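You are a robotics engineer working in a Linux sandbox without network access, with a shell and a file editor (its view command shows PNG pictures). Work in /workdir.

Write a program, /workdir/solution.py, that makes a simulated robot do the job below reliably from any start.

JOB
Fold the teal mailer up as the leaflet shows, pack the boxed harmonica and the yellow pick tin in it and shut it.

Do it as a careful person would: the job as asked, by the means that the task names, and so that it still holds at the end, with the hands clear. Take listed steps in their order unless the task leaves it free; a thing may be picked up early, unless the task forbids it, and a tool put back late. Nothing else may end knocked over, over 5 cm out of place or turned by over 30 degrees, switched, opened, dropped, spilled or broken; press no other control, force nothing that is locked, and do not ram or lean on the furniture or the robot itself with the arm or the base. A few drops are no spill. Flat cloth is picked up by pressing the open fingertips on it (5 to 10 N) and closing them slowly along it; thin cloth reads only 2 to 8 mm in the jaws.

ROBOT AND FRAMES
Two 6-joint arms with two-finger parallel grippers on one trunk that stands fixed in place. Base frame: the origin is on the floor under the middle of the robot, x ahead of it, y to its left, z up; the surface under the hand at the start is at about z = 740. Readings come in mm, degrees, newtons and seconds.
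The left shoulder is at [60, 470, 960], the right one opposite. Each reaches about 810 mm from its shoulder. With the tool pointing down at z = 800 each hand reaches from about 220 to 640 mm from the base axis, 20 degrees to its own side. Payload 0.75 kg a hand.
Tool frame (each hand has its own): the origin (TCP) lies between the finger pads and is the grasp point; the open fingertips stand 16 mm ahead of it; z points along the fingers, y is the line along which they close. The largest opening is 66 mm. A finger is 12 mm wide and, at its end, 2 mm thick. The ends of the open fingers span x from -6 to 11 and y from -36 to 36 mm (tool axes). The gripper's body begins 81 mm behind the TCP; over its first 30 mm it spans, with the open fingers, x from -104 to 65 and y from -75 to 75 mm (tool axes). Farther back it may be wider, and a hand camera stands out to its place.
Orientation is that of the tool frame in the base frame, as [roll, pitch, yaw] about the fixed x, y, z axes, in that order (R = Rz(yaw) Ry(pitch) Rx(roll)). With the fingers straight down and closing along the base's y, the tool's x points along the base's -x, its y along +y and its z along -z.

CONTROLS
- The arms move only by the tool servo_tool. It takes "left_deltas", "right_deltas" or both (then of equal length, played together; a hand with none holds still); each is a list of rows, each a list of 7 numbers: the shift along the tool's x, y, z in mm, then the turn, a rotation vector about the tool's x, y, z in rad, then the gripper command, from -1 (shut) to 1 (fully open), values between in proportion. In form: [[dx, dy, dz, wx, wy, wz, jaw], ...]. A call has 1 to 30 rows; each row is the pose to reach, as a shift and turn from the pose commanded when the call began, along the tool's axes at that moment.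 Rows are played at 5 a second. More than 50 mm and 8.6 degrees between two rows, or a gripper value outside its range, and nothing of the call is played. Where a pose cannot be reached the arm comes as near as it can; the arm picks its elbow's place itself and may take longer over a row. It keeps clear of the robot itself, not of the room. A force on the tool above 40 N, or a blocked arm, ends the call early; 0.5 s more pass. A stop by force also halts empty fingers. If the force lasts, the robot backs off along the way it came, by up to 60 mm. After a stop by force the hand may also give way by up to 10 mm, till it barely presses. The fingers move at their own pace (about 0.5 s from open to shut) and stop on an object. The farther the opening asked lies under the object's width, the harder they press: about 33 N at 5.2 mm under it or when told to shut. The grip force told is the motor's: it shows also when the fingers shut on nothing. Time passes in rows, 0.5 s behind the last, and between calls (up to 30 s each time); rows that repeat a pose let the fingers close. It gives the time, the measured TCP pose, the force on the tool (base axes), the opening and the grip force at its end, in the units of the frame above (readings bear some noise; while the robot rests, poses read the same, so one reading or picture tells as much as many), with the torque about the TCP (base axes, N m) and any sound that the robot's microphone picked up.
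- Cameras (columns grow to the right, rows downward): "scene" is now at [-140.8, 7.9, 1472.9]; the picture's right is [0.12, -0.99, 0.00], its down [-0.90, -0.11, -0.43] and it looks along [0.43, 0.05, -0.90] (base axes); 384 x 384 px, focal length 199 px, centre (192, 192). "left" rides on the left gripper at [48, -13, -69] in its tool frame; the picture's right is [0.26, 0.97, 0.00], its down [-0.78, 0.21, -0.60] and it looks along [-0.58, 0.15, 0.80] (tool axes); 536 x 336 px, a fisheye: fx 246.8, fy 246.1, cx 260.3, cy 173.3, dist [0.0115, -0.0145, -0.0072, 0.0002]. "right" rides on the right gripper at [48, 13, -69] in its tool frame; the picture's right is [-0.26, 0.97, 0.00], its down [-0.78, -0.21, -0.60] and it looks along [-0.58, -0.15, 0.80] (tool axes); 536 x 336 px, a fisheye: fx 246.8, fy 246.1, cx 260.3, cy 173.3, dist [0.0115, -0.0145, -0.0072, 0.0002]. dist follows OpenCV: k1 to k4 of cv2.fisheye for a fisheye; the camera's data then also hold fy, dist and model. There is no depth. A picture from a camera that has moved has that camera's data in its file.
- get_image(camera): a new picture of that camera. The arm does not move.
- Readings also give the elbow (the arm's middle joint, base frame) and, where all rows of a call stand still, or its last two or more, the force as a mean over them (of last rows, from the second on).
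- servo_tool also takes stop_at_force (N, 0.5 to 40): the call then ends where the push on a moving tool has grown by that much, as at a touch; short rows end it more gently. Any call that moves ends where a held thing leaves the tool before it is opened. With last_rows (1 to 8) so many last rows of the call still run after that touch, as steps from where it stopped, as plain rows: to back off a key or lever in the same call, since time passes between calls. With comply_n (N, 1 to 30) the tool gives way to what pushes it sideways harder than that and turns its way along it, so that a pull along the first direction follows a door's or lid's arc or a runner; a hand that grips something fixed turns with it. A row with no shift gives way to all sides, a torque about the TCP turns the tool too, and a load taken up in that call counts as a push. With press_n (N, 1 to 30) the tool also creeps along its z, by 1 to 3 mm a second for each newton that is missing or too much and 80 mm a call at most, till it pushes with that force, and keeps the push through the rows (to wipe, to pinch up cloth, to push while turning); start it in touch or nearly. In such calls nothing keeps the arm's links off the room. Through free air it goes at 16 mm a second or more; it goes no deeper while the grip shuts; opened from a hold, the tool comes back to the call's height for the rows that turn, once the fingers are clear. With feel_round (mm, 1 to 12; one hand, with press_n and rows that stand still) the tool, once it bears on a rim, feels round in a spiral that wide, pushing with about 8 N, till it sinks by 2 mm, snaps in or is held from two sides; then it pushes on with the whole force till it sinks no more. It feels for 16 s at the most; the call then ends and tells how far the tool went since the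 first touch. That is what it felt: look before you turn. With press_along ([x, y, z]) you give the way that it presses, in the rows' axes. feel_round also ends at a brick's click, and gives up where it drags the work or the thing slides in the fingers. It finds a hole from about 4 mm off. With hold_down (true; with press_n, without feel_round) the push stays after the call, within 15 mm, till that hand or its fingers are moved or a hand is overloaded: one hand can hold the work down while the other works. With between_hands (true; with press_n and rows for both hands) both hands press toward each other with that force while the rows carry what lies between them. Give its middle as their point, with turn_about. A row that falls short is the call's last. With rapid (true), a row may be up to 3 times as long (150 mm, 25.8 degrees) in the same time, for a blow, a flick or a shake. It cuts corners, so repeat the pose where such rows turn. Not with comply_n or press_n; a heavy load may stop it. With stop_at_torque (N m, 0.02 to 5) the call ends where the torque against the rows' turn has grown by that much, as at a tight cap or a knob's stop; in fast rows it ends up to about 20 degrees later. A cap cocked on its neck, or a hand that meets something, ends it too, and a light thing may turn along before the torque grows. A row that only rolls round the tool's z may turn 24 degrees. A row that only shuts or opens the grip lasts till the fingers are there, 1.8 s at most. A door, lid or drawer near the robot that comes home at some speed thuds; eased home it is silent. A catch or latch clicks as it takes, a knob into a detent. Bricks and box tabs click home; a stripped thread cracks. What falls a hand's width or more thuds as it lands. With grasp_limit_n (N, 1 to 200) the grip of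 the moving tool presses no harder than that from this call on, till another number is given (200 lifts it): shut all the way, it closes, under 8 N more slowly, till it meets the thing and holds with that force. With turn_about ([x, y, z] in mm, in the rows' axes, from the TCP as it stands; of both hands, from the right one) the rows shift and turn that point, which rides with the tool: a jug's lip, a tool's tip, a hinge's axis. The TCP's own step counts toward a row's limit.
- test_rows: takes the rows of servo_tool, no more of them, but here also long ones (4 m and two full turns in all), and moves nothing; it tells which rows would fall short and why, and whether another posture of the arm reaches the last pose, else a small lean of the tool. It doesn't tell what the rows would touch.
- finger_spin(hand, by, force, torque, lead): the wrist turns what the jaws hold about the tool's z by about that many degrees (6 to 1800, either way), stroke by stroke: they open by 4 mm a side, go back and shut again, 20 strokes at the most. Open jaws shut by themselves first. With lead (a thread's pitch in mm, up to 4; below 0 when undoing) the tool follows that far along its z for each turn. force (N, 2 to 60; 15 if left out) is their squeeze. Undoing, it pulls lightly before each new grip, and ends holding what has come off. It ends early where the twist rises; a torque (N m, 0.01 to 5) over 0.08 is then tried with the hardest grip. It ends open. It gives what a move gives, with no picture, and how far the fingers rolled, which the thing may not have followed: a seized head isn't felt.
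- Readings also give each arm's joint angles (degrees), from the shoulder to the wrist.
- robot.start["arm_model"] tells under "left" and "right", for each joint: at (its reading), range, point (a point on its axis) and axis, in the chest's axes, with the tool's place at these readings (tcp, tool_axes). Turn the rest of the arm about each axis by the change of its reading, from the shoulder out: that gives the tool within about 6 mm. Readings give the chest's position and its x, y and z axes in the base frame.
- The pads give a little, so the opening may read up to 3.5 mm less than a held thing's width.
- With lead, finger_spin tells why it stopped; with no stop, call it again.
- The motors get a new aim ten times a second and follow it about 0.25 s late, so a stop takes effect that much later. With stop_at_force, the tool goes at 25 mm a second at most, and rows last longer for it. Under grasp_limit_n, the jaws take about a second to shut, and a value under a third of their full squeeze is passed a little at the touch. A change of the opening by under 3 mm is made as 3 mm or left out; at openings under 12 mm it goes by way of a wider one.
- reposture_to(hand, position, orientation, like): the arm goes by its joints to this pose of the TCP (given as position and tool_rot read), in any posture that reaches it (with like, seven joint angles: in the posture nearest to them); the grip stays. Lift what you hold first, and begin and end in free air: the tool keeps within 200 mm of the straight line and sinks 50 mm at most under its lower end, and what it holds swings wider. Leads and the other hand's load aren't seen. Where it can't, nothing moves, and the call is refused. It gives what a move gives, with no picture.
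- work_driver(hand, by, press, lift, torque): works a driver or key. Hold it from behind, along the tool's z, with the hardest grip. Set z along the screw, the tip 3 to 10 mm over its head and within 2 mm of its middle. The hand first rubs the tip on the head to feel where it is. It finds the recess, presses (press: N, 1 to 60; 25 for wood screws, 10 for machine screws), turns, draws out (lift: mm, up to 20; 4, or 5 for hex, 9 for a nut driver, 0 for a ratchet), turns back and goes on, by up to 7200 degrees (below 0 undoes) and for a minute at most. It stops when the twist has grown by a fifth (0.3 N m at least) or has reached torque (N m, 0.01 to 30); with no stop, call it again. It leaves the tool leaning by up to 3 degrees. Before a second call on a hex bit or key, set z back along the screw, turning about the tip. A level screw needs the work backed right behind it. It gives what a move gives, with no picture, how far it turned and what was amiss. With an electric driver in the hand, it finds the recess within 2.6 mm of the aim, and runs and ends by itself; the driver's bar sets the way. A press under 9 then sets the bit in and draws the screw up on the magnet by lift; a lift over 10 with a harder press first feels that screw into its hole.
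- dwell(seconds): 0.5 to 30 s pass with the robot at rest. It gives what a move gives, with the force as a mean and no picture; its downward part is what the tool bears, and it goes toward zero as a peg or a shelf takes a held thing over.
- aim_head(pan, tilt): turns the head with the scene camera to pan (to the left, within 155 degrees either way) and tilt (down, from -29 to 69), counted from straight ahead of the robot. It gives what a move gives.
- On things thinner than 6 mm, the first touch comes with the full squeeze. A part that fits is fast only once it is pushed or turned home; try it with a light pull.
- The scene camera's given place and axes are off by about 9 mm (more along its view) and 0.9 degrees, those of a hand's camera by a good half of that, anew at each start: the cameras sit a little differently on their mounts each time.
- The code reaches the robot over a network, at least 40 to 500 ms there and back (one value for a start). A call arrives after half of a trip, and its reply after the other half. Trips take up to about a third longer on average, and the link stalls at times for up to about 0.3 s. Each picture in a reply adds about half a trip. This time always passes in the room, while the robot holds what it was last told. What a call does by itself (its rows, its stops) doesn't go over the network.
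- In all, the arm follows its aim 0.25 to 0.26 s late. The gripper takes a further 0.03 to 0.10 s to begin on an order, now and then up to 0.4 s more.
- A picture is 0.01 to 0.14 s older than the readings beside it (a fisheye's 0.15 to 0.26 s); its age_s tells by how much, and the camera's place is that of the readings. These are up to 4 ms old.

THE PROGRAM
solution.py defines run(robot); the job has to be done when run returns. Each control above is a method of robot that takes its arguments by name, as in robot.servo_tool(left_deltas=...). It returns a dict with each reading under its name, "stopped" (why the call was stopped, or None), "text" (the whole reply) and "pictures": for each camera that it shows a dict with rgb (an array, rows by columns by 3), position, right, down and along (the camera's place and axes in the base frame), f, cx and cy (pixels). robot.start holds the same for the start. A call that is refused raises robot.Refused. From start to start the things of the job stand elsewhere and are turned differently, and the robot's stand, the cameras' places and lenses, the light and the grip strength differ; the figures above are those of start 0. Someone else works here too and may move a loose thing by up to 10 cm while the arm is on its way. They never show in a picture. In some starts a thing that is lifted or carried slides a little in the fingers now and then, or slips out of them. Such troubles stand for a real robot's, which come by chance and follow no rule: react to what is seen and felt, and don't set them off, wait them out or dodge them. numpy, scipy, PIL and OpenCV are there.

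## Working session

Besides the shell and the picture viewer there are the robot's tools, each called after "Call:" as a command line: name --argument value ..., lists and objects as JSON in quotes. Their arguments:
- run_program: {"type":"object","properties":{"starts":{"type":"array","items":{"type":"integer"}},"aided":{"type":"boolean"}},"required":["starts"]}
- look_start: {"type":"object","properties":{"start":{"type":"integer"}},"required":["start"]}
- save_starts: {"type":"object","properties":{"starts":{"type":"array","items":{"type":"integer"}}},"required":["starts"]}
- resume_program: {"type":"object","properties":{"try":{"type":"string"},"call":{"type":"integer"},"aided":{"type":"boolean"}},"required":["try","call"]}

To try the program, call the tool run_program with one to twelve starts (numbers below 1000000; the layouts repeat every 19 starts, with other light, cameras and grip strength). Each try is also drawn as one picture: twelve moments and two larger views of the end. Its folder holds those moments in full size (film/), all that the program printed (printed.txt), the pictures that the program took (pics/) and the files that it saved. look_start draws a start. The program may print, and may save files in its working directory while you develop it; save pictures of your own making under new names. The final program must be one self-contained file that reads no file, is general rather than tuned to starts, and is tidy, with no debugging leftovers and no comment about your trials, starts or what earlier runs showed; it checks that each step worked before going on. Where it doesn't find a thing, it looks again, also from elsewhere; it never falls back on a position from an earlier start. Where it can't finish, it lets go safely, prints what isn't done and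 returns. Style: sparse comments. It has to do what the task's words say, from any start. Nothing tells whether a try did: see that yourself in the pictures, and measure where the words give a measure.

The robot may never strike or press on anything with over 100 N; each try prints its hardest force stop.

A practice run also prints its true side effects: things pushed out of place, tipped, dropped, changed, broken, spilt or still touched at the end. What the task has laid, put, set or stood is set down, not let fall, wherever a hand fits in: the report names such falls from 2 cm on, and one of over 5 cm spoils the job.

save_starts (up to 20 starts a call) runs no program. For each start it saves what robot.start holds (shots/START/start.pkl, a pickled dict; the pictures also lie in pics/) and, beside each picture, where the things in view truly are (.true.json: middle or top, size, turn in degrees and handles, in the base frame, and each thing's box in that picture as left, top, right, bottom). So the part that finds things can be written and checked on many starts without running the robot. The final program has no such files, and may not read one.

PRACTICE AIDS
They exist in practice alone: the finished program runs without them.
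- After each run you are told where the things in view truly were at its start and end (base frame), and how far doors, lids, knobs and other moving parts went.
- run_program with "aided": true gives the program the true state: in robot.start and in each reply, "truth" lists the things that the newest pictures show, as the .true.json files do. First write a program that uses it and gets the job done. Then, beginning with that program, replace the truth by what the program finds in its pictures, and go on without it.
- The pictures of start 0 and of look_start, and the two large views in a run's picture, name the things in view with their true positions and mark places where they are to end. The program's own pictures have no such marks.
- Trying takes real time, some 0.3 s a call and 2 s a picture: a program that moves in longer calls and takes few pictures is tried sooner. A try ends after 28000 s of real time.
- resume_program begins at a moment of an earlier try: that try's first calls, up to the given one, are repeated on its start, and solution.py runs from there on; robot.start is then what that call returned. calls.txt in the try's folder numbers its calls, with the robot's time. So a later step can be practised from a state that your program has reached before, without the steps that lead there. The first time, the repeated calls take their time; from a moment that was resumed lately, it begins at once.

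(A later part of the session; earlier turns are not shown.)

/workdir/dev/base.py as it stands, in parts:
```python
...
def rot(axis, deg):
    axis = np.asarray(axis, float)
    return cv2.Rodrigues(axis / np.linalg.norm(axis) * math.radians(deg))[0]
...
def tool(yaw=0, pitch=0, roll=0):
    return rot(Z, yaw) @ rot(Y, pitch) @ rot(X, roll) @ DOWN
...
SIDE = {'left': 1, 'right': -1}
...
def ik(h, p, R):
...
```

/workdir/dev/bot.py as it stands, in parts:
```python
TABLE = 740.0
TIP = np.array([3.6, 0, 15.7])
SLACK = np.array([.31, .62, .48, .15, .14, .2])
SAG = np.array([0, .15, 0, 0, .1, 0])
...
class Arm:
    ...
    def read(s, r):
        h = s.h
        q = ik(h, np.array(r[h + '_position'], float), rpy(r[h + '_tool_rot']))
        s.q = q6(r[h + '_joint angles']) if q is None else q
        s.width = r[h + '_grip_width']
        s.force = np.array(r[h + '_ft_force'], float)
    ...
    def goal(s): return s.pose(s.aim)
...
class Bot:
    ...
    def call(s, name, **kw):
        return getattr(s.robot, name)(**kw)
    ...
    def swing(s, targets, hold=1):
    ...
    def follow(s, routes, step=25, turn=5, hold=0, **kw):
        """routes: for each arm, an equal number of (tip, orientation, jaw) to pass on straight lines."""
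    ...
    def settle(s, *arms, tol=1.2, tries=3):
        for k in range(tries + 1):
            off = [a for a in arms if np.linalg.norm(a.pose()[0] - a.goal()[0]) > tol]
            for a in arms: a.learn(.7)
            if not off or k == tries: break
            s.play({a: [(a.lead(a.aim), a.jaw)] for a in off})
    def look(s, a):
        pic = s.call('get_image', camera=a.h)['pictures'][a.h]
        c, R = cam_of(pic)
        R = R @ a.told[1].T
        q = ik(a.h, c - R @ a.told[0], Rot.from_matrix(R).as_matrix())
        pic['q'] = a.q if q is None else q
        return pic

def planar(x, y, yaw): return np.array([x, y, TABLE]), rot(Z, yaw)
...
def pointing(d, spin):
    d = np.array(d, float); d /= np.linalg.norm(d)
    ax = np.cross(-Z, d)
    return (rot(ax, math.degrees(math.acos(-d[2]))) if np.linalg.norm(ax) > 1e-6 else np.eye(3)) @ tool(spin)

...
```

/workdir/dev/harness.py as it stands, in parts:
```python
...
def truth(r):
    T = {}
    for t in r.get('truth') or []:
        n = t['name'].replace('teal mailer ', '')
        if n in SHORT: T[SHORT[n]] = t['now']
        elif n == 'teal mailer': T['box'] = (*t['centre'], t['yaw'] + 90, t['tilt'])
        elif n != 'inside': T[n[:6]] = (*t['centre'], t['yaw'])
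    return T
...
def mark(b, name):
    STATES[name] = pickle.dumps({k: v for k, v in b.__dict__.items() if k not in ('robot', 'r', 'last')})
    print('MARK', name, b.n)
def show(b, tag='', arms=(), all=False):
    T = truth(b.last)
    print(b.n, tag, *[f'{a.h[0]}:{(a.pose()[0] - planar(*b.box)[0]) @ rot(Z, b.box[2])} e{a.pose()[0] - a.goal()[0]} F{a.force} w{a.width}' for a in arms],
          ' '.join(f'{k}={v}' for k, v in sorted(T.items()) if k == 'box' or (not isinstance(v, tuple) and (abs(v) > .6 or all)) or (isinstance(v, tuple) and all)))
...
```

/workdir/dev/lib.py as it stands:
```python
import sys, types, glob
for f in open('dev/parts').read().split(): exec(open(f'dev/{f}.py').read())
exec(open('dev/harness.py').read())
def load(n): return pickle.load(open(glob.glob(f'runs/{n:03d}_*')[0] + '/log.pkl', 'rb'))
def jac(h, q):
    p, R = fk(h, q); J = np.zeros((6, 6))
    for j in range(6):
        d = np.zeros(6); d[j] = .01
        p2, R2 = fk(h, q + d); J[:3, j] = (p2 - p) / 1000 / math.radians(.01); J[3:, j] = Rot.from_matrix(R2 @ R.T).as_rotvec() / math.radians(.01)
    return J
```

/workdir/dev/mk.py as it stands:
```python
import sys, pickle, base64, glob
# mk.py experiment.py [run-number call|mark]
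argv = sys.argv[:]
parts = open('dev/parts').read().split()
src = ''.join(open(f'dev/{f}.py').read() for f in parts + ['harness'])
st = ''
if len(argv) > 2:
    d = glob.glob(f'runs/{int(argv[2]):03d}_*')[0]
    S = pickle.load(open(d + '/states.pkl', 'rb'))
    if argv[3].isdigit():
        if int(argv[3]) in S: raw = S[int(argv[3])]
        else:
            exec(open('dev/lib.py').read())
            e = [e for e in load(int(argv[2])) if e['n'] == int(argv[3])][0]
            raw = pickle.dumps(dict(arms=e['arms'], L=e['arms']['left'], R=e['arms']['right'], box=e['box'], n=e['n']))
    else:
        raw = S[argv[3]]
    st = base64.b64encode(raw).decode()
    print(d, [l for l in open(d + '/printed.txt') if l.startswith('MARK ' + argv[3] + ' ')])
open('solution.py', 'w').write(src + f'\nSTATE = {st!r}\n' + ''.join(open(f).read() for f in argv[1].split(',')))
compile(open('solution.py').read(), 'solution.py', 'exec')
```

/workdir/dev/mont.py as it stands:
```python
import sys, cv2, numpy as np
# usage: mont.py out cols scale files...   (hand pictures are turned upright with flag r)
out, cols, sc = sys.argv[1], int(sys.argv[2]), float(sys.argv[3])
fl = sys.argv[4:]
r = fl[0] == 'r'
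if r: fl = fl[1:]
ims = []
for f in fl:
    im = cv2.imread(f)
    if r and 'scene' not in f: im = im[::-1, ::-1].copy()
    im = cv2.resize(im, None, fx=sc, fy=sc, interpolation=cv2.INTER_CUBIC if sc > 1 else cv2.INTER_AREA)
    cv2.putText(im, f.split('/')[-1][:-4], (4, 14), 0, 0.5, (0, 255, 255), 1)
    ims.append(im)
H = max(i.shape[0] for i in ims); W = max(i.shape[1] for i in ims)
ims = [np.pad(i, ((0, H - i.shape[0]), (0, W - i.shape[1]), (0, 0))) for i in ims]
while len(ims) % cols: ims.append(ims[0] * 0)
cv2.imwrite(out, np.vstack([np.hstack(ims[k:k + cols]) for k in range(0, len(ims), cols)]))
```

```bash
cd /workdir && cat > dev/box.py <<'EOF'

def mirrored(half): return half + [(x, -y) for x, y in half[::-1]]
# name: parent, point of the crease, way from the crease into the panel, outline on the flat blank
PANELS = {
    'base': (None, None, None, mirrored([(-53.5, 88.3), (53.5, 88.3)])),
    'front': ('base', (-53.5, 0), (-1, 0), mirrored([(-104.5, 3), (-108, 8.5), (-114.6, 10.5), (-114.6, 84.8), (-53.5, 84.8)])),
    'back': ('base', (53.5, 0), (1, 0), mirrored([(53.5, 84.8), (114.6, 84.8)])),
    'lid': ('back', (114.6, 0), (1, 0), mirrored([(114.6, 77), (218.5, 77)])),
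    'tuck': ('lid', (218.5, 0), (1, 0), mirrored([(218.5, 72.3), (253, 72.3), (261, 70.8), (267.4, 66.5), (271.8, 60), (273.3, 52)]))}
for h, s in SIDE.items():
    ear = [(57, 84.8), (61, 134), (98, 134), (111.5, 110), (113, 84.8)]
    for name, parent, y, line in (
            ('front ear', 'front', 84.8, [(-x, y) for x, y in ear[::-1]]), ('back ear', 'back', 84.8, ear),
            ('outer', 'base', 88.3, [(-55, 88.3), (-55, 149.2), (55, 149.2), (55, 88.3)]),
            ('top', h + ' outer', 149.2, [(-52, 149.2), (-51.5, 156.3), (51.5, 156.3), (52, 149.2)]),
            ('inner', h + ' top', 156.3, [(-51.5, 156.3), (-48, 216), (48, 216), (51.5, 156.3)]),
            ('wing', 'lid', 77, [(118, 77), (120, 87), (124, 96), (131, 106), (140, 114.5), (150, 121.7), (162, 129), (194, 129), (211.5, 80), (212, 77)])):
        PANELS[f'{h} {name}'] = (parent, (0, s * y), (0, s), [(x, s * y) for x, y in line[::s]])
CARD = 1.5

class Box:
    def __init__(s, x, y, yaw):
        s.at = np.array([x, y, yaw], float)
        s.fold = dict.fromkeys(list(PANELS)[1:], 0.0)
    def frames(s, fold=None, at=None):
        """For each panel (R, t), which take a point of the flat blank to its place in the room."""
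        x, y, yaw = s.at if at is None else at
        fold = {**s.fold, **(fold or {})}
        F = {'base': (rot(Z, yaw), np.array([x, y, TABLE]))}
        for name, (parent, p, d, _) in PANELS.items():
            if parent:
                R, t = F[parent]
                G, p = rot([d[1], -d[0], 0], fold[name]), np.array([*p, CARD])
                F[name] = R @ G, t + R @ (p - G @ p)
        return F
    def place(s, p, R=np.eye(3), on='base', **fold):
        G, t = s.frames({k.replace('_', ' '): v for k, v in fold.items()})[on]
        return t + G @ np.array(p, float), G @ R
EOF
cat > dev/geo.py <<'EOF'
from scipy.spatial import ConvexHull
def cuboid(x, y, z): return np.array([[a, b, c] for a in x for b in y for c in z], float)
def hand_hulls(w):
    H = {}
    for s in (1, -1):
        P = []
        for k, xa, xb, ya, yb in ((0, -1.2, 8.5, 0, 2.2), (60, -23.1, 20.7, 6.1, 27.8), (97, -25, 25, 8, 30)):
            P += [[x, s * (w / 2 + y), 15.7 - k] for x in (xa, xb) for y in (ya, yb)]
        H['f+' if s > 0 else 'f-'] = np.array(P)
    H['rail'] = cuboid((-30, 30), (-75, 75), (-81, -115))
    H['mount'] = cuboid((-104, -25), (-30, 30), (-81, -140))
    H['cam'] = cuboid((25, 68), (-35, 35), (-55, -115))
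    H['body'] = cuboid((-35, 35), (-45, 45), (-115, -215))
    return {k: v - TIP for k, v in H.items()}
def dense(P, ds=6):
    h = ConvexHull(P); out = []
    for tri in P[h.simplices]:
        n = int(max(np.linalg.norm(tri - np.roll(tri, 1, 0), axis=1)) / ds) + 1
        out += [tri[0] + (tri[1] - tri[0]) * i / n + (tri[2] - tri[0]) * j / n for i in range(n + 1) for j in range(n + 1 - i)]
    return np.unique(np.round(out), axis=0), h.equations
_HC = {}
def hand(w):
    w = round(w)
    if w not in _HC: _HC[w] = {k: (*dense(v, 8), v) for k, v in hand_hulls(w).items()}
    return _HC[w]
def panel_points(ds=3):
    out = {}
    for n, (_, _, _, line) in PANELS.items():
        L = np.array(line, np.float32); lo, hi = L.min(0), L.max(0)
        P = [(x, y) for x in np.arange(lo[0], hi[0], ds) for y in np.arange(lo[1], hi[1], ds) if cv2.pointPolygonTest(L, (float(x), float(y)), False) >= 0]
        for a, c in zip(L, np.roll(L, 1, 0)): P += list(np.linspace(a, c, int(np.linalg.norm(a - c) / 1.5) + 2))
        out[n] = np.c_[np.array(P), np.full(len(P), CARD)]
    return out
PP = panel_points()
def sdist(P, eq): return (P @ eq[:, :3].T + eq[:, 3]).max(1).min()
def clear(h, p, R, w, box=None, fold=None, other=None, lim=12):
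    """near things of a hand pose"""
    out = {}
    q = ik(h, p - R @ TIP, R)
    if q is None: out['REACH'] = 0
    elif not (q[1] < 66 and q[2] > 28 and 8 < q[4] < 120 and abs(q[5]) < 166 and abs(q[3]) < 166): out['JOINT'] = tuple(q.round().astype(int).tolist())
    H = hand(w)
    for k, (P, eq, V) in H.items():
        Q = P @ R.T + p
        z = (V @ R.T + p)[:, 2].min() - TABLE
        if z < lim and (k[0] != 'f' or z < -1): out[k + '/table'] = round(z)
        d = np.maximum(Q[:, 0] - 165, Q[:, 2] - 835).min()
        if d < lim: out[k + '/plate'] = round(d)
        if box is not None:
            for n, (G, t) in box.frames(fold).items():
                d = sdist((PP[n] @ G.T + t - p) @ R, eq) - CARD
                if d < (lim if k[0] != 'f' else 3): out[k + '/' + n] = round(d)
        if other is not None:
            p2, R2, w2 = other
            for k2, (_, eq2, _) in hand(w2).items():
                d = sdist((Q - p2) @ R2, eq2)
                if d < lim + 8: out[k + '/o' + k2] = round(d)
    return out
def draw(box, hands, fold=None, views=((0, 90), (-90, 0), (180, 0), (-130, 30)), sc=1.0, size=420):
    faces = []
    for n, (G, t) in box.frames(fold).items():
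        L = np.array(PANELS[n][3]); faces.append((np.c_[L, np.full(len(L), CARD)] @ G.T + t, (150, 150, 40)))
    for p, R, w in hands:
        for k, V in hand_hulls(w).items():
            Q = V @ R.T + p
            faces += [(Q[s], (60, 60, 200) if k == 'cam' else (110, 110, 110)) for s in ConvexHull(V).simplices]
    ims = []
    for az, el in views:
        d = rot(Z, az) @ rot(Y, -el) @ X if el != 90 else Z
        r = np.cross(Z, d) if el != 90 else -Y
        r /= np.linalg.norm(r); u = np.cross(d, r)
        im = np.full((size, size, 3), 235, np.uint8); zb = np.full((size, size), -1e9); c0 = np.r_[box.at[:2], TABLE + 70]
        gx, gy = np.meshgrid(np.arange(size), np.arange(size))
        for P, col in faces:
            Q = np.c_[(P - c0) @ r * sc + size / 2, -(P - c0) @ u * sc + size / 2, (P - c0) @ d]
            m = np.zeros((size, size), np.uint8); cv2.fillPoly(m, [np.round(Q[:, :2]).astype(np.int32)], 1)
            e = np.zeros((size, size), np.uint8)
            if col[0] == 150: cv2.polylines(e, [np.round(Q[:, :2]).astype(np.int32)], True, 1)
            k = np.linalg.lstsq(np.c_[Q[:, :2], np.ones(len(Q))], Q[:, 2], rcond=1e-6)[0]
            z = np.clip(k[0] * gx + k[1] * gy + k[2], Q[:, 2].min(), Q[:, 2].max())
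            n = np.linalg.svd(P - P.mean(0))[2][2]
            w = (m > 0) & (z > zb); zb[w] = z[w]; im[w] = np.array(col) * (.6 + .4 * abs(n @ np.array([.3, .5, .81]))); im[w & (e > 0)] = 0
        if el == 0: cv2.line(im, (0, int(size / 2 + 70 * sc)), (size, int(size / 2 + 70 * sc)), (0, 100, 200))
        ims.append(im)
    return np.hstack(ims)
EOF
echo "base cam vis bot box" > dev/parts
echo "exec(open('dev/geo.py').read())" >> dev/lib.py
cat > dev/t.py <<'EOF'
exec(open('dev/lib.py').read())
def ear_grip(box, h, th, ph, psi, flip, at=(92, 116)):
    s = SIDE[h]
    u = np.array([math.sin(math.radians(psi)), s * math.cos(math.radians(psi)), 0])
    z = -u; y = Z * flip; R = np.array([np.cross(y, z), y, z]).T
    return box.place([at[0], s * at[1], CARD], R, h + ' back ear', back=th, **{h + ' back ear': ph})
for cx in (300, 340):
  box = Box(cx, 0, 0)
  for psi in (20, 40):
    for flip in (1, -1):
      print(cx, psi, flip)
      for th, ph in ((0, 50), (20, 45), (45, 30), (90, 0), (120, 0), (140, -10), (150, -20)):
        p, R = ear_grip(box, 'left', th, ph, psi, flip)
        c = clear('left', p, R, 3, box, {'back': th, 'left back ear': ph})
        print('  ', th, ph, {k: v for k, v in c.items() if 'back ear' not in k or k[0] != 'f'})
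EOF
python3 dev/t.py
```

```text
300 20 1
   0 50 {'JOINT': (30, 44, 90, 54, 59, 168)}
   20 45 {}
   45 30 {}
   90 0 {'mount/table': -28}
   120 0 {'rail/table': -1, 'rail/left inner': 0, 'mount/table': -39, 'mount/left inner': 7}
   140 -10 {'rail/table': -12, 'rail/left inner': 2, 'mount/table': -19, 'mount/left inner': 11}
   150 -20 {'rail/table': 0, 'rail/left inner': 10, 'mount/table': 9}
300 20 -1
   0 50 {}
   20 45 {}
   45 30 {}
   90 0 {'cam/table': 4, 'cam/left inner': 0}
   120 0 {'rail/table': 5, 'rail/left inner': 1, 'cam/table': -14, 'cam/left inner': -11}
   140 -10 {'rail/table': -8, 'rail/left inner': 2, 'cam/table': -8, 'cam/left inner': -6}
   150 -20 {'rail/table': 3, 'rail/left inner': 10, 'cam/table': 10, 'cam/left inner': 7}
300 40 1
   0 50 {'JOINT': (29, 59, 66, 48, 86, 176), 'cam/left wing': 10}
   20 45 {'cam/left wing': 8}
   45 30 {'cam/left wing': 3}
   90 0 {'cam/left wing': -2}
   120 0 {'mount/table': 2, 'cam/left wing': -2}
   140 -10 {'rail/table': 10, 'rail/left inner': 7, 'cam/left wing': -1}
   150 -20 {'JOINT': (48, 32, 137, 167, 46, -74), 'rail/left inner': 11, 'cam/left wing': 0}
300 40 -1
   0 50 {'mount/table': 10}
   20 45 {}
   45 30 {}
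   90 0 {}
   120 0 {'cam/left inner': 6}
   140 -10 {'rail/left inner': 7, 'cam/left inner': 6}
   150 -20 {'JOINT': (50, 32, 137, 169, 46, 106), 'rail/left inner': 11, 'mount/plate': 6}
340 20 1
   0 50 {'JOINT': (28, 50, 79, 50, 64, 172)}
   20 45 {}
   45 30 {}
   90 0 {'mount/table': -28}
   120 0 {'rail/table': -1, 'rail/left inner': 0, 'mount/table': -39, 'mount/left inner': 7}
   140 -10 {'rail/table': -12, 'rail/left inner': 2, 'mount/table': -19, 'mount/left inner': 11}
   150 -20 {'rail/table': 0, 'rail/left inner': 10, 'mount/table': 9}
340 20 -1
   0 50 {}
   20 45 {}
   45 30 {}
   90 0 {'cam/table': 4, 'cam/left inner': 0}
   120 0 {'rail/table': 5, 'rail/left inner': 1, 'cam/table': -14, 'cam/left inner': -11}
   140 -10 {'rail/table': -8, 'rail/left inner': 2, 'cam/table': -8, 'cam/left inner': -6}
   150 -20 {'rail/table': 3, 'rail/left inner': 10, 'cam/table': 10, 'cam/left inner': 7}
340 40 1
   0 50 {'JOINT': (27, 67, 49, 47, 93, -178), 'cam/left wing': 10}
   20 45 {'cam/left wing': 8}
   45 30 {'cam/left wing': 3}
   90 0 {'cam/left wing': -2}
   120 0 {'mount/table': 2, 'cam/left wing': -2}
   140 -10 {'rail/table': 10, 'rail/left inner': 7, 'cam/left wing': -1}
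   150 -20 {'rail/left inner': 11, 'cam/left wing': 0}
340 40 -1
   0 50 {'JOINT': (27, 69, 45, 47, 95, 3), 'mount/table': 10}
   20 45 {}
   45 30 {}
   90 0 {}
   120 0 {'cam/left inner': 6}
   140 -10 {'rail/left inner': 7, 'cam/left inner': 6}
   150 -20 {'rail/left inner': 11}
```

```bash
cd /workdir && cat > dev/util.py <<'EOF'
def W(b, p, R=None):
    pb, Rb = planar(*b.box)
    return (pb + Rb @ np.array(p, float), Rb @ R)
def retruth(b):
    t = truth(b.last).get('box')
    if t: b.box = np.array([t[0] + 1.2, t[1] + 4.4, t[3]])
    b.m = Box(*b.box)
def ear_grip(box, h, th, ph, psi, flip, at=(92, 116)):
    s = SIDE[h]
    u = np.array([math.sin(math.radians(psi)), s * math.cos(math.radians(psi)), 0])
    z = -u; y = Z * flip; R = np.array([np.cross(y, z), y, z]).T
    return box.place([at[0], s * at[1], CARD], R, h + ' back ear', back=th, **{h + ' back ear': ph})
EOF
cat > dev/e12.py <<'EOF'
def main(b):
    L, R = b.L, b.R
    retruth(b)
    E = lambda th, ph, j=-1, at=(86, 112): (*ear_grip(b.m, 'left', th, ph, 33, -1, at), j)
    b.swing({L: E(0, 55, at=(110, 150))[:2]}); b.follow({L: [E(0, 50, 0, at=(105, 140))]}, hold=2)
    b.follow({L: [E(0, 50, 0)]}, step=8); b.settle(L); show(b, 'at', [L]); b.look(L)
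    b.follow({L: [E(0, 50)]}, hold=3); show(b, 'grip', [L])
    b.follow({R: [(R.goal()[0] + [0, 0, 30], R.goal()[1], 1)]})
    b.swing({R: (np.array([340, -200, 880.]), pointing([.3, .8, -.6], -90))})
    mark(b, 'grip')
    for th, ph in ((20, 45), (45, 35), (70, 20), (90, 10), (105, 5), (120, 0), (135, -5), (120, 0), (105, 5), (90, 10), (75, 20)):
        b.follow({L: [E(th, ph)]}, turn=3, hold=2); show(b, f'{th} {ph}', [L])
        if th in (90, 135): b.look(R)
        if th == 135: b.call('dwell', seconds=10); show(b, 'wait')
    b.follow({L: [E(90, 10)]}, turn=3, hold=2)
    b.follow({L: [E(90, 10, 1)]}, hold=5); show(b, 'open', [L]); b.look(R)
EOF
python3 dev/mk.py dev/util.py,dev/e12.py 14 88; tail -1 runs/014_start4/calls.txt
```

```text
runs/014_start4 []
88 282.6 s servo_tool
```

Call:
resume_program --try "014_start4" --call 88 --aided true

```text
start 4: the program ran to its end; ended at 313 s after 15 calls; force stops 0; side effects: fan box left back ear is still touched; picture: runs/015_start4/film.png
truly, at the start (base frame, mm): teal mailer middle [334.0, 8.0, 741.0], turned -81.0 degrees; boxed harmonica middle [427.0, 414.0, 750.0], turned -150.0 degrees; teal mailer inside top [338.0, 9.0, 743.0], turned -81.0 degrees; yellow pick tin middle [335.0, -280.0, 748.0], turned -90.0 degrees; teal mailer right front ear middle [269.0, -111.0, 741.0], turned to -0.0 degrees (shut 90.0, open 0.0); teal mailer left inner wall middle [306.0, 192.0, 741.0], turned to 0.0 degrees (shut 90.0, open 0.0); teal mailer left wall top middle [311.0, 160.0, 741.0], turned to 0.0 degrees (shut 90.0, open 0.0); teal mailer front wall middle [252.0, -4.0, 741.0], turned to 0.0 degrees (shut 90.0, open 0.0); teal mailer right outer wall middle [352.0,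 -109.0, 741.0], turned to -0.0 degrees (shut 90.0, open 0.0); teal mailer left back ear middle [399.0, 128.0, 741.0], turned to 0.0 degrees (shut 90.0, open 0.0); teal mailer left outer wall middle [316.0, 126.0, 741.0], turned to -0.0 degrees (shut 90.0, open 0.0); teal mailer right wall top middle [358.0, -143.0, 741.0], turned to 0.0 degrees (shut 90.0, open 0.0); teal mailer right inner wall middle [363.0, -176.0, 741.0], turned to 0.0 degrees (shut 90.0, open 0.0); teal mailer left lid wing middle [484.0, 132.0, 741.0], turned to 0.0 degrees (shut 90.0, open 0.0); teal mailer right back ear middle [432.0, -86.0, 741.0], turned to 0.0 degrees (shut 90.0, open 0.0); teal mailer left front ear middle [236.0, 103.0, 741.0], turned to -0.0 degrees (shut 90.0, open 0.0)
truly, at the end (base frame, mm): teal mailer middle [346.0, 21.0, 744.0], turned -87.0 degrees; boxed harmonica middle [427.0, 414.0, 750.0], turned -150.0 degrees; teal mailer inside top [350.0, 21.0, 745.0], turned -87.0 degrees; yellow pick tin middle [335.0, -280.0, 748.0], turned -90.0 degrees; teal mailer left back ear middle [390.0, 132.0, 774.0], turned to 9.6 degrees (shut 90.0, open 0.0); teal mailer left outer wall middle [339.0, 140.0, 743.0], turned to 0.7 degrees (shut 90.0, open 0.0); teal mailer left lid wing middle [396.0, 124.0, 858.0], turned to 0.0 degrees (shut 90.0, open 0.0); teal mailer left wall top middle [337.0, 174.0, 743.0], turned to -0.0 degrees (shut 90.0, open 0.0); teal mailer left inner wall middle [335.0, 207.0, 744.0], turned to -0.0 degrees (shut 90.0, open 0.0); teal mailer back wall middle [400.0, 24.0, 776.0], turned to 87.3 degrees (shut 90.0, open 0.0); teal mailer lid middle [402.0, 25.0, 858.0], turned to 0.0 degrees (shut 90.0, open 0.0); teal mailer left front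 ear middle [257.0, 124.0, 742.0], turned to 0.7 degrees (shut 90.0, open 0.0); teal mailer right inner wall middle [357.0, -165.0, 745.0], turned to 0.4 degrees (shut 90.0, open 0.0); teal mailer right lid wing middle [407.0, -74.0, 859.0], turned to 0.0 degrees (shut 90.0, open 0.0); teal mailer right wall top middle [355.0, -132.0, 745.0], turned to 0.1 degrees (shut 90.0, open 0.0); teal mailer front wall middle [263.0, 16.0, 742.0], turned to 1.7 degrees (shut 90.0, open 0.0)
truly, parts that move: teal mailer right front ear turns from 90 (shut) to 0 (open) degrees: -0 at the start, -0 to -0 on the way, 0 at the end; teal mailer left inner wall turns from 90 (shut) to 0 (open) degrees: 0 at the start, 0 to 0 on the way, -0 at the end; teal mailer left wall top turns from 90 (shut) to 0 (open) degrees: 0 at the start, 0 to 0 on the way, -0 at the end; teal mailer front wall turns from 90 (shut) to 0 (open) degrees: 0 at the start, 0 to 1.7 on the way, 1.7 at the end; teal mailer right outer wall turns from 90 (shut) to 0 (open) degrees: -0 at the start, -0 to 0.2 on the way, 0.2 at the end; teal mailer left back ear turns from 90 (shut) to 0 (open) degrees: 0 at the start, 0 to 143.6 on the way, 9.6 at the end; teal mailer left outer wall turns from 90 (shut) to 0 (open) degrees: -0 at the start, -0 to 0.7 on the way, 0.7 at the end; teal mailer right wall top turns from 90 (shut) to 0 (open) degrees: 0 at the start, -0.3 to 0.1 on the way, 0.1 at the end
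94 at l:[ 85.29 102.63  21.94] e[-0.73  0.31 -0.4 ] F[-0.8 -0.4 -5.3] w33.0 Lbe=47.4 box=(345.0, 21.0, 742.0, 3.0, 0)
96 grip l:[ 87.77 102.86  25.1 ] e[1.74 0.67 2.76] F[-4.9  2.4 -3.1] w1.7 Lbe=50.0 box=(346.0, 21.0, 743.0, 3.0, 1)
MARK grip 98
99 20 45 l:[ 79.5  105.36  33.94] e[1.96 1.43 3.25] F[10.4 -3.  -4.1] w2.0 B=17.7 Lbe=45.0 box=(347.0, 22.0, 743.0, 4.0, 2)
100 45 35 l:[ 68.2  106.72  39.81] e[ 2.76 -0.22  4.3 ] F[ 9.4 -2.  -4.4] w2.0 B=42.6 Lbe=35.1 Lfe=0.7 Lo=0.7 box=(346.0, 21.0, 744.0, 3.0, 2)
101 70 20 l:[ 58.64 109.04  41.04] e[ 2.83 -1.17  5.82] F[ 2.2 -2.3  5. ] w2.0 B=66.8 Lbe=20.0 Lfe=0.7 Lo=0.7 box=(346.0, 20.0, 744.0, 3.0, 2)
102 90 10 l:[ 51.03 110.82  39.92] e[ 2.29 -0.65  5.92] F[ 3.4 -1.   4.7] w2.0 B=87.1 F=1.7 Lbe=9.5 Lfe=0.7 Lo=0.7 box=(346.0, 21.0, 744.0, 3.0, 2)
Traceback (most recent call last):
  File "solution.py", line 428, in run
    try: main(b)
         ~~~~^^^
  File "solution.py", line 458, in main
    b.follow({L: [E(th, ph)]}, turn=3, hold=2); show(b, f'{th} {ph}', [L])
    ~~~~~~~~^^^^^^^^^^^^^^^^^^^^^^^^^^^^^^^^^^
  File "solution.py", line 261, in follow
    if q is None: raise Trouble(f'the {a.h} hand cannot reach {p.round()}')
                  ^^^^^^^^^^^^^^^^^^^^^^^^^^^^^^^^^^^^^^^^^^^^^^^^^^^^^^^^^
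<run_path>.Trouble: the left hand cannot reach [383. 139. 772.]
```

```bash
cd /workdir && cat > dev/t.py <<'EOF'
exec(open('dev/lib.py').read()); exec(open('dev/util.py').read())
e=load(15)[-1]; L=e['arms']['left']; m=Box(*e['box'])
for ph in (25,10,-5,-20):
  print(ph,[ (ik('left',p-R@TIP,R)-L.off)[3:5].round().tolist() for th in (90,100,110,120,135) for p,R in [ear_grip(m,'left',th,ph,33,-1,(86,112))]])
EOF
python3 dev/t.py; python3 dev/mont.py v/m.png 2 1 r runs/015_start4/pics/*.png runs/015_start4/film/11*
```

```text
25 [[152.0, 42.0], [166.0, 51.0], [175.0, 61.0], [181.0, 73.0], [-173.0, 89.0]]
10 [[122.0, 44.0], [136.0, 46.0], [149.0, 52.0], [159.0, 60.0], [169.0, 74.0]]
-5 [[96.0, 50.0], [107.0, 47.0], [120.0, 45.0], [134.0, 47.0], [152.0, 56.0]]
-20 [[78.0, 60.0], [83.0, 53.0], [91.0, 46.0], [104.0, 41.0], [129.0, 40.0]]
```

View /workdir/v/m.png

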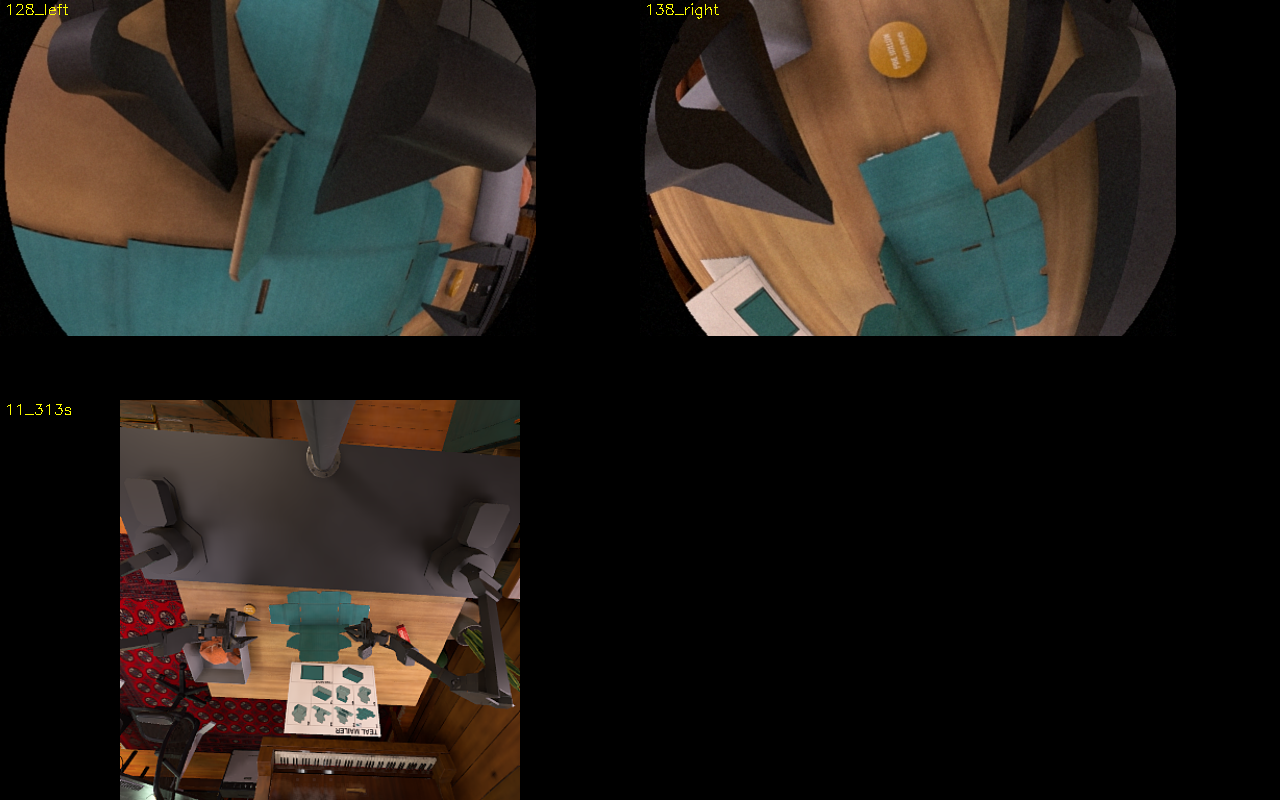

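```bash
cd /workdir && cat > dev/t.py <<'EOF'
exec(open('dev/lib.py').read()); exec(open('dev/util.py').read())
e=load(15)[-1]; L=e['arms']['left']; m=Box(*e['box'])
for th,ph in ((0,50),(45,35),(90,10),(105,5),(120,0),(135,-5),(90,-10),(110,-10),(135,-15)):
  p,R=ear_grip(m,'left',th,ph,33,-1,(86,112)); print(th,ph,(ik('left',p-R@TIP,R)-L.off).round())
st=pickle.load(open('shots/4/start.pkl','rb'))
print([(j['at'],j['range']) for j in st['arm_model']['left']['joints']] if isinstance(st['arm_model']['left'],dict) and 'joints' in st['arm_model']['left'] else st['arm_model']['left'])
EOF
python3 dev/t.py
```

```text
0 50 [23. 56. 69. 53. 79. -7.]
45 35 [ 27.  34. 109.  79.  39. -68.]
90 10 [  27.   34.  125.  122.   44. -159.]
105 5 [ 29.  35. 128. 133.  47. 177.]
120 0 [ 31.  36. 131. 143.  51. 154.]
135 -5 [ 33.  38. 134. 152.  56. 132.]
90 -10 [  22.   39.  110.   89.   53. -144.]
110 -10 [  26.   35.  121.  110.   45. -177.]
135 -15 [ 31.  34. 130. 137.  45. 139.]
{'at': [39.82, 4.82, 0.0, 86.99, 0.01, 89.51, 39.7], 'range': [[-175.0, 175.0], [-104.0, 70.0], [0.0, 0.0], [2.0, 178.0], [-175.0, 175.0], [-105.0, 126.0], [-175.0, 175.0]], 'point': [[60.0, 470.0, -48.0], [60.0, 470.0, 0.0], [60.0, 470.0, 0.0], [124.9, 415.8, 293.9], [278.5, 287.8, 287.6], [355.2, 223.8, 284.4], [353.4, 225.4, 179.7]], 'axis': [[0.0, 0.0, -1.0], [0.6404, 0.768, 0.0], [0.0, 0.0, 0.0], [0.6404, 0.768, 0.0], [-0.7676, 0.6401, 0.0317], [0.6404, 0.768, -0.0001], [0.0178, -0.0147, 0.9997]], 'slides': [False, False, False, False, False, False, False], 'tcp': [351.7, 226.8, 84.7], 'tool_axes': [[-0.9999, 0.0012, 0.017], [0.0015, 0.9999, 0.0147], [-0.017, 0.0147, -0.9997]]}
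```

```bash
cd /workdir && cat > dev/e13.py <<'EOF'
def main(b):
    L, R = b.L, b.R
    retruth(b)
    L.aim = ik('left', *L.cmd) - L.way * SLACK + SAG
    p, G = L.goal()
    b.follow({L: [(p, G, .3)]}, hold=5); show(b, 'open', [L]); b.look(R)
    b.follow({L: [(p - 45 * G[:, 2], G, .3)]}, hold=5); show(b, 'away', [L]); b.look(R)
    b.call('dwell', seconds=10); show(b, 'wait')
    retruth(b)
    b.follow({L: [(p - 45 * G[:, 2] + [0, 30, 60], G, -1)]})
    Rl = rot(X, -45) @ tool(-90)
    b.swing({L: (W(b, [130, 190, 70], Rl))})
    def A(t, y=65, r=42, d=4): return (*b.m.place([53.5 + r, y, CARD - d], np.eye(3), 'back', back=t)[:1], Rl, -1)
    b.follow({L: [A(40, 170), A(40, 100)]}, step=10); show(b, 'behind', [L])
    t0 = 40
    for top, hold in ((90, 0), (110, 0), (130, 0), (150, 0), (150, 10)):
        b.follow({L: [A(t, 65 if t > 70 else 85) for t in range(t0, top + 1, 10)]}, step=7, hold=2); show(b, f'fold {top}', [L])
        if hold: b.call('dwell', seconds=hold); show(b, 'held')
        if top == 150: b.look(R)
        t0 = 70
        b.follow({L: [A(t) for t in range(top, t0 - 1, -10)]}, step=7, hold=4); show(b, 'back')
EOF
python3 dev/mk.py dev/util.py,dev/e13.py 15 103; tail -1 runs/015_start4/calls.txt
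```

```text
runs/015_start4 []
103 312.5 s get_image
```

Call:
resume_program --try "015_start4" --call 103 --aided true

```text
start 4: the program ran to its end; ended at 390 s after 21 calls; force stops 0; side effects: none; picture: runs/016_start4/film.png
truly, at the start (base frame, mm): teal mailer middle [334.0, 8.0, 741.0], turned -81.0 degrees; boxed harmonica middle [427.0, 414.0, 750.0], turned -150.0 degrees; teal mailer inside top [338.0, 9.0, 743.0], turned -81.0 degrees; yellow pick tin middle [335.0, -280.0, 748.0], turned -90.0 degrees; teal mailer right front ear middle [269.0, -111.0, 741.0], turned to -0.0 degrees (shut 90.0, open 0.0); teal mailer left inner wall middle [306.0, 192.0, 741.0], turned to 0.0 degrees (shut 90.0, open 0.0); teal mailer left wall top middle [311.0, 160.0, 741.0], turned to 0.0 degrees (shut 90.0, open 0.0); teal mailer front wall middle [252.0, -4.0, 741.0], turned to 0.0 degrees (shut 90.0, open 0.0); teal mailer right outer wall middle [352.0, -109.0, 741.0], turned to -0.0 degrees (shut 90.0, open 0.0); teal mailer left back ear middle [399.0, 128.0, 741.0], turned to 0.0 degrees (shut 90.0, open 0.0); teal mailer left outer wall middle [316.0, 126.0, 741.0], turned to -0.0 degrees (shut 90.0, open 0.0); teal mailer right wall top middle [358.0, -143.0, 741.0], turned to 0.0 degrees (shut 90.0, open 0.0); teal mailer right inner wall middle [363.0, -176.0, 741.0], turned to 0.0 degrees (shut 90.0, open 0.0); teal mailer left lid wing middle [484.0, 132.0, 741.0], turned to 0.0 degrees (shut 90.0, open 0.0); teal mailer right back ear middle [432.0, -86.0, 741.0], turned to 0.0 degrees (shut 90.0, open 0.0); teal mailer left front ear middle [236.0, 103.0, 741.0], turned to -0.0 degrees (shut 90.0, open 0.0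)
truly, at the end (base frame, mm): teal mailer middle [311.0, -39.0, 741.0], turned -79.0 degrees; boxed harmonica middle [427.0, 414.0, 750.0], turned -150.0 degrees; teal mailer inside top [315.0, -39.0, 743.0], turned -79.0 degrees; yellow pick tin middle [336.0, -284.0, 748.0], turned -89.0 degrees; teal mailer left lid wing middle [433.0, 86.0, 809.0], turned to -0.0 degrees (shut 90.0, open 0.0); teal mailer left back ear middle [356.0, 72.0, 773.0], turned to 49.7 degrees (shut 90.0, open 0.0); teal mailer left outer wall middle [288.0, 77.0, 742.0], turned to 0.0 degrees (shut 90.0, open 0.0); teal mailer lid middle [452.0, -11.0, 809.0], turned to -0.0 degrees (shut 90.0, open 0.0); teal mailer back wall middle [387.0, -24.0, 760.0], turned to 36.5 degrees (shut 90.0, open 0.0); teal mailer left wall top middle [281.0, 110.0, 742.0], turned to -0.0 degrees (shut 90.0, open 0.0); teal mailer left inner wall middle [274.0, 143.0, 742.0], turned to 0.0 degrees (shut 90.0, open 0.0); teal mailer right inner wall middle [347.0, -222.0, 742.0], turned to 0.4 degrees (shut 90.0, open 0.0); teal mailer right wall top middle [341.0, -189.0, 742.0], turned to 0.1 degrees (shut 90.0, open 0.0); teal mailer right outer wall middle [334.0, -156.0, 741.0], turned to 0.0 degrees (shut 90.0, open 0.0); teal mailer tuck flap middle [514.0, 1.0, 856.0], turned to 0.0 degrees (shut 90.0, open 0.0); teal mailer right back ear middle [407.0, -131.0, 759.0], turned to 0.0 degrees (shut 90.0, open 0.0)
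truly, parts that move: teal mailer right front ear turns from 90 (shut) to 0 (open) degrees: -0 at the start, -0 to 0.5 on the way, 0.5 at the end; teal mailer left inner wall turns from 90 (shut) to 0 (open) degrees: 0 at the start, 0 to 0 on the way, 0 at the end; teal mailer left wall top turns from 90 (shut) to 0 (open) degrees: 0 at the start, 0 to 0 on the way, -0 at the end; teal mailer front wall turns from 90 (shut) to 0 (open) degrees: 0 at the start, 0 to 1.7 on the way, 1.7 at the end; teal mailer right outer wall turns from 90 (shut) to 0 (open) degrees: -0 at the start, -0 to 0.2 on the way, 0 at the end; teal mailer left back ear turns from 90 (shut) to 0 (open) degrees: 0 at the start, 0 to 55 on the way, 49.7 at the end; teal mailer left outer wall turns from 90 (shut) to 0 (open) degrees: -0 at the start, -0 to 0.7 on the way, 0 at the end; teal mailer right wall top turns from 90 (shut) to 0 (open) degrees: 0 at the start, -0.3 to 0.1 on the way, 0.1 at the end
104 open l:[ 49.11 111.52  42.57] e[ 0.2  -0.56  3.64] F[ 5.9 -4.1 -8.1] w42.6 B=37.4 Lbe=42.8 Lfe=0.7 box=(330.0, 17.0, 741.0, 6.0, 0)
106 away l:[ 43.66 149.12  67.05] e[ 1.41 -0.19  3.84] F[ 5.8 -4.7 -7.3] w42.6 B=37.4 Lbe=42.8 Lfe=0.7 box=(330.0, 17.0, 741.0, 6.0, 0)
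108 wait B=37.4 Lbe=42.8 Lfe=0.7 box=(330.0, 17.0, 741.0, 6.0, 0)
111 behind l:[ 89.99 101.17  27.27] e[1.61 1.35 1.84] F[-6.7  5.3  3.6] w0.0 B=37.4 Lbe=45.4 Lfe=0.7 box=(330.0, 15.0, 741.0, 6.0, 0)
112 fold 90 l:[59.74 67.16 43.55] e[2.   2.38 0.05] F[ 9.5 -4.2 -6.9] w0.0 B=36.9 Lbe=55.0 Lfe=0.7 box=(315.0, -26.0, 742.0, 9.0, 0)
113 back B=36.9 Lbe=51.6 box=(314.0, -28.0, 742.0, 9.0, 0)
114 fold 110 l:[45.32 67.47 43.51] e[2.16 2.71 1.17] F[ 9.4 -4.6 -6.2] w0.0 B=36.9 Lbe=52.0 Lfe=0.7 box=(311.0, -33.0, 741.0, 12.0, 0)
115 back B=36.9 Lbe=51.6 box=(311.0, -34.0, 742.0, 11.0, 0)
116 fold 130 l:[33.89 66.61 37.85] e[4.13 2.06 1.61] F[1.9 0.3 2.6] w0.0 B=36.6 Lbe=46.6 Lfe=0.7 box=(307.0, -41.0, 742.0, 13.0, 0)
117 back B=36.6 Lbe=47.0 box=(308.0, -40.0, 743.0, 13.0, 2)
118 fold 150 l:[22.95 67.18 27.15] e[3.57 2.57 1.19] F[ 2.1 -0.8  3.8] w0.0 B=36.6 Lbe=47.7 Lfe=0.7 box=(308.0, -41.0, 742.0, 13.0, 0)
120 back B=36.5 Lbe=49.4 box=(310.0, -40.0, 742.0, 12.0, 0)
121 fold 150 l:[23.37 66.88 27.42] e[4.02 2.31 1.46] F[2.9 0.1 3.9] w0.0 B=36.5 Lbe=49.4 Lfe=0.7 box=(310.0, -40.0, 742.0, 12.0, 0)
122 held B=36.5 Lbe=49.4 Lfe=0.7 box=(310.0, -40.0, 742.0, 12.0, 0)
124 back B=36.5 Lbe=49.7 box=(311.0, -39.0, 741.0, 11.0, 0)
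```

```bash
cd /workdir && cat > dev/e14.py <<'EOF'
def main(b):
    L, R = b.L, b.R
    retruth(b)
    p, G = L.goal()
    b.follow({L: [(p + [0, 60, 90], G, -1)]})
    Rr = rot(X, 25) @ tool(90)
    b.swing({R: W(b, [-10, -50, 70], Rr)}, hold=2)
    b.follow({R: [(*W(b, [-10, -50, -8], Rr), 1)]}, step=6, hold=1); show(b, 'R', [R])
    retruth(b)
    Rl = rot(X, -40) @ rot(Y, -25) @ tool(-60)
    A = lambda x, y, d: (b.m.place([x, y, CARD + d], np.eye(3), 'back', back=36.5)[0], Rl, -1)
    b.swing({L: A(178, 130, 50)[:2]})
    b.follow({L: [A(178, 120, 10)]}, hold=1); show(b, 'over', [L], all=True)
    for d in (-5, -15, -25):
        b.follow({L: [A(178, 120, d)]}, step=5, hold=2); show(b, f'wing {d}', [L])
    b.follow({L: [A(178, 120, 30), A(205, 50, 30), A(205, 50, 5)]}, step=12); show(b, 'off')
    for d in (-10, -25, -45):
        b.follow({L: [A(205, 50, d)]}, step=5, hold=2); show(b, f'lid {d}', [L])
    b.follow({L: [A(205, 50, 30), A(205, 120, 60)]}, step=12); show(b, 'off')
    b.follow({R: [(R.goal()[0] + [0, -30, 90], Rr, -1)]})
    b.swing({R: (np.array([330, -70, 880.]), tool(0)), L: (np.array([330, 110, 975.]), pointing([0, -1, -.35], -90))}, hold=2)
    for yaw in (0, 45, 90, 135):
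        b.swing({R: (np.array([330, -70, 880.]), tool(yaw))}, hold=2); b.look(L)
EOF
python3 dev/mk.py dev/util.py,dev/e14.py 16 124; tail -1 runs/016_start4/calls.txt
```

```text
runs/016_start4 []
124 390.3 s servo_tool
```

Call:
resume_program --try "016_start4" --call 124 --aided true

```text
start 4: the program ran to its end; ended at 440 s after 23 calls; force stops 0; side effects: none; picture: runs/017_start4/film.png
truly, at the start (base frame, mm): teal mailer middle [334.0, 8.0, 741.0], turned -81.0 degrees; boxed harmonica middle [427.0, 414.0, 750.0], turned -150.0 degrees; teal mailer inside top [338.0, 9.0, 743.0], turned -81.0 degrees; yellow pick tin middle [335.0, -280.0, 748.0], turned -90.0 degrees; teal mailer right front ear middle [269.0, -111.0, 741.0], turned to -0.0 degrees (shut 90.0, open 0.0); teal mailer left inner wall middle [306.0, 192.0, 741.0], turned to 0.0 degrees (shut 90.0, open 0.0); teal mailer left wall top middle [311.0, 160.0, 741.0], turned to 0.0 degrees (shut 90.0, open 0.0); teal mailer front wall middle [252.0, -4.0, 741.0], turned to 0.0 degrees (shut 90.0, open 0.0); teal mailer right outer wall middle [352.0, -109.0, 741.0], turned to -0.0 degrees (shut 90.0, open 0.0); teal mailer left back ear middle [399.0, 128.0, 741.0], turned to 0.0 degrees (shut 90.0, open 0.0); teal mailer left outer wall middle [316.0, 126.0, 741.0], turned to -0.0 degrees (shut 90.0, open 0.0); teal mailer right wall top middle [358.0, -143.0, 741.0], turned to 0.0 degrees (shut 90.0, open 0.0); teal mailer right inner wall middle [363.0, -176.0, 741.0], turned to 0.0 degrees (shut 90.0, open 0.0); teal mailer left lid wing middle [484.0, 132.0, 741.0], turned to 0.0 degrees (shut 90.0, open 0.0); teal mailer right back ear middle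 [432.0, -86.0, 741.0], turned to 0.0 degrees (shut 90.0, open 0.0); teal mailer left front ear middle [236.0, 103.0, 741.0], turned to -0.0 degrees (shut 90.0, open 0.0)
truly, at the end (base frame, mm): teal mailer middle [328.0, -27.0, 741.0], turned -77.0 degrees; boxed harmonica middle [427.0, 414.0, 750.0], turned -150.0 degrees; teal mailer inside top [332.0, -26.0, 743.0], turned -77.0 degrees; yellow pick tin middle [336.0, -284.0, 748.0], turned -89.0 degrees; teal mailer right outer wall middle [355.0, -143.0, 742.0], turned to 0.0 degrees (shut 90.0, open 0.0); teal mailer back wall middle [407.0, -9.0, 756.0], turned to 28.7 degrees (shut 90.0, open 0.0); teal mailer front wall middle [247.0, -46.0, 742.0], turned to 1.1 degrees (shut 90.0, open 0.0); teal mailer right back ear middle [430.0, -115.0, 755.0], turned to 0.0 degrees (shut 90.0, open 0.0); teal mailer right front ear middle [272.0, -151.0, 742.0], turned to 0.5 degrees (shut 90.0, open 0.0); teal mailer right wall top middle [362.0, -176.0, 742.0], turned to 0.1 degrees (shut 90.0, open 0.0); teal mailer lid middle [478.0, 7.0, 795.0], turned to -1.5 degrees (shut 90.0, open 0.0); teal mailer right lid wing middle [500.0, -90.0, 795.0], turned to 0.0 degrees (shut 90.0, open 0.0); teal mailer left back ear middle [375.0, 86.0, 771.0], turned to 49.7 degrees (shut 90.0, open 0.0); teal mailer right inner wall middle [370.0, -209.0, 742.0], turned to 0.4 degrees (shut 90.0, open 0.0); teal mailer left outer wall middle [302.0, 89.0, 742.0], turned to 0.1 degrees (shut 90.0, open 0.0); teal mailer left front ear middle [224.0, 60.0, 742.0], turned to 0.7 degrees (shut 90.0, open 0.0)
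truly, parts that move: teal mailer right front ear turns from 90 (shut) to 0 (open) degrees: -0 at the start, -0 to 0.5 on the way, 0.5 at the end; teal mailer left inner wall turns from 90 (shut) to 0 (open) degrees: 0 at the start, 0 to 0 on the way, 0 at the end; teal mailer left wall top turns from 90 (shut) to 0 (open) degrees: 0 at the start, 0 to 0 on the way, -0 at the end; teal mailer front wall turns from 90 (shut) to 0 (open) degrees: 0 at the start, 0 to 1.7 on the way, 1.1 at the end; teal mailer right outer wall turns from 90 (shut) to 0 (open) degrees: -0 at the start, -0 to -0 on the way, 0 at the end; teal mailer left back ear turns from 90 (shut) to 0 (open) degrees: 0 at the start, 0 to 55 on the way, 49.7 at the end; teal mailer left outer wall turns from 90 (shut) to 0 (open) degrees: -0 at the start, -0 to 0.7 on the way, 0.1 at the end; teal mailer right wall top turns from 90 (shut) to 0 (open) degrees: 0 at the start, 0 to 0.1 on the way, 0.1 at the end
127 R r:[ -7.04 -44.77   5.33] e[ 1.91  5.7  13.33] F[ -8.1 -13.   25.6] w66.1 B=36.5 F=1.1 Lbe=49.7 box=(313.0, -35.0, 741.0, 11.0, 0)
129 over l:[148.56 120.44  83.71] e[0.83 0.61 0.12] F[-5.3  3.9  4.9] w0.0 B=36.5 F=1.1 Lbe=49.7 Lw=-0.0 Rbe=0.0 Rfe=0.5 Ri=0.4 Ro=0.0 Rt=0.1 Rw=0.0 box=(313.0, -34.0, 741.0, 11.0, 0) boxed =(427.0, 414.0, 750.0, -150.0) lid=-0.0 tuck=0.0 yellow=(336.0, -284.0, 748.0, -89.0)
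130 wing -5 l:[156.13 120.47  72.08] e[-0.5   0.38  0.55] F[-4.7  3.7  6.2] w0.0 B=32.0 F=1.1 Lbe=49.7 box=(313.0, -34.0, 741.0, 11.0, 0)
131 wing -15 l:[161.16 120.14  64.41] e[-1.35 -0.12  0.91] F[-5.7  4.2  4.7] w0.0 B=28.1 F=1.1 Lbe=49.7 box=(313.0, -34.0, 741.0, 11.0, 0)
132 wing -25 l:[169.28 119.19  57.24] e[ 0.96 -0.63  1.78] F[-4.4  3.7  5.2] w0.0 B=24.0 F=1.1 Lbe=49.7 Lw=-1.5 box=(314.0, -34.0, 741.0, 11.0, 0) lid=-0.8
133 off B=27.9 F=1.1 Lbe=49.7 Lw=-1.6 box=(314.0, -33.0, 741.0, 11.0, 0) lid=-0.9
134 lid -10 l:[180.21  49.41  84.07] e[-0.89 -0.77  0.49] F[-7.2  4.7  7.2] w0.0 B=27.9 F=1.1 Lbe=49.7 Lw=-1.6 box=(314.0, -33.0, 741.0, 11.0, 0) lid=-0.9
135 lid -25 l:[189.68  49.04  72.41] e[-0.29 -1.04  0.89] F[-6.2  4.2  6.3] w0.0 B=25.9 F=1.1 Lbe=49.7 Lw=-1.6 box=(314.0, -33.0, 741.0, 11.0, 0) lid=-0.9
136 lid -45 l:[200.85  49.6   55.9 ] e[-1.1  -0.62  0.46] F[-6.8  3.7  6.5] w0.0 B=19.2 F=1.1 Lbe=49.7 Lw=-1.5 box=(314.0, -33.0, 741.0, 11.0, 0) lid=-1.8
137 off B=27.3 F=1.1 Lbe=49.7 Lw=-1.5 box=(314.0, -33.0, 741.0, 11.0, 0) lid=-1.8
```

```bash
cd /workdir && python3 dev/mont.py v/m.png 2 1.2 r runs/017_start4/pics/*.png
```

```text
(no output)
```

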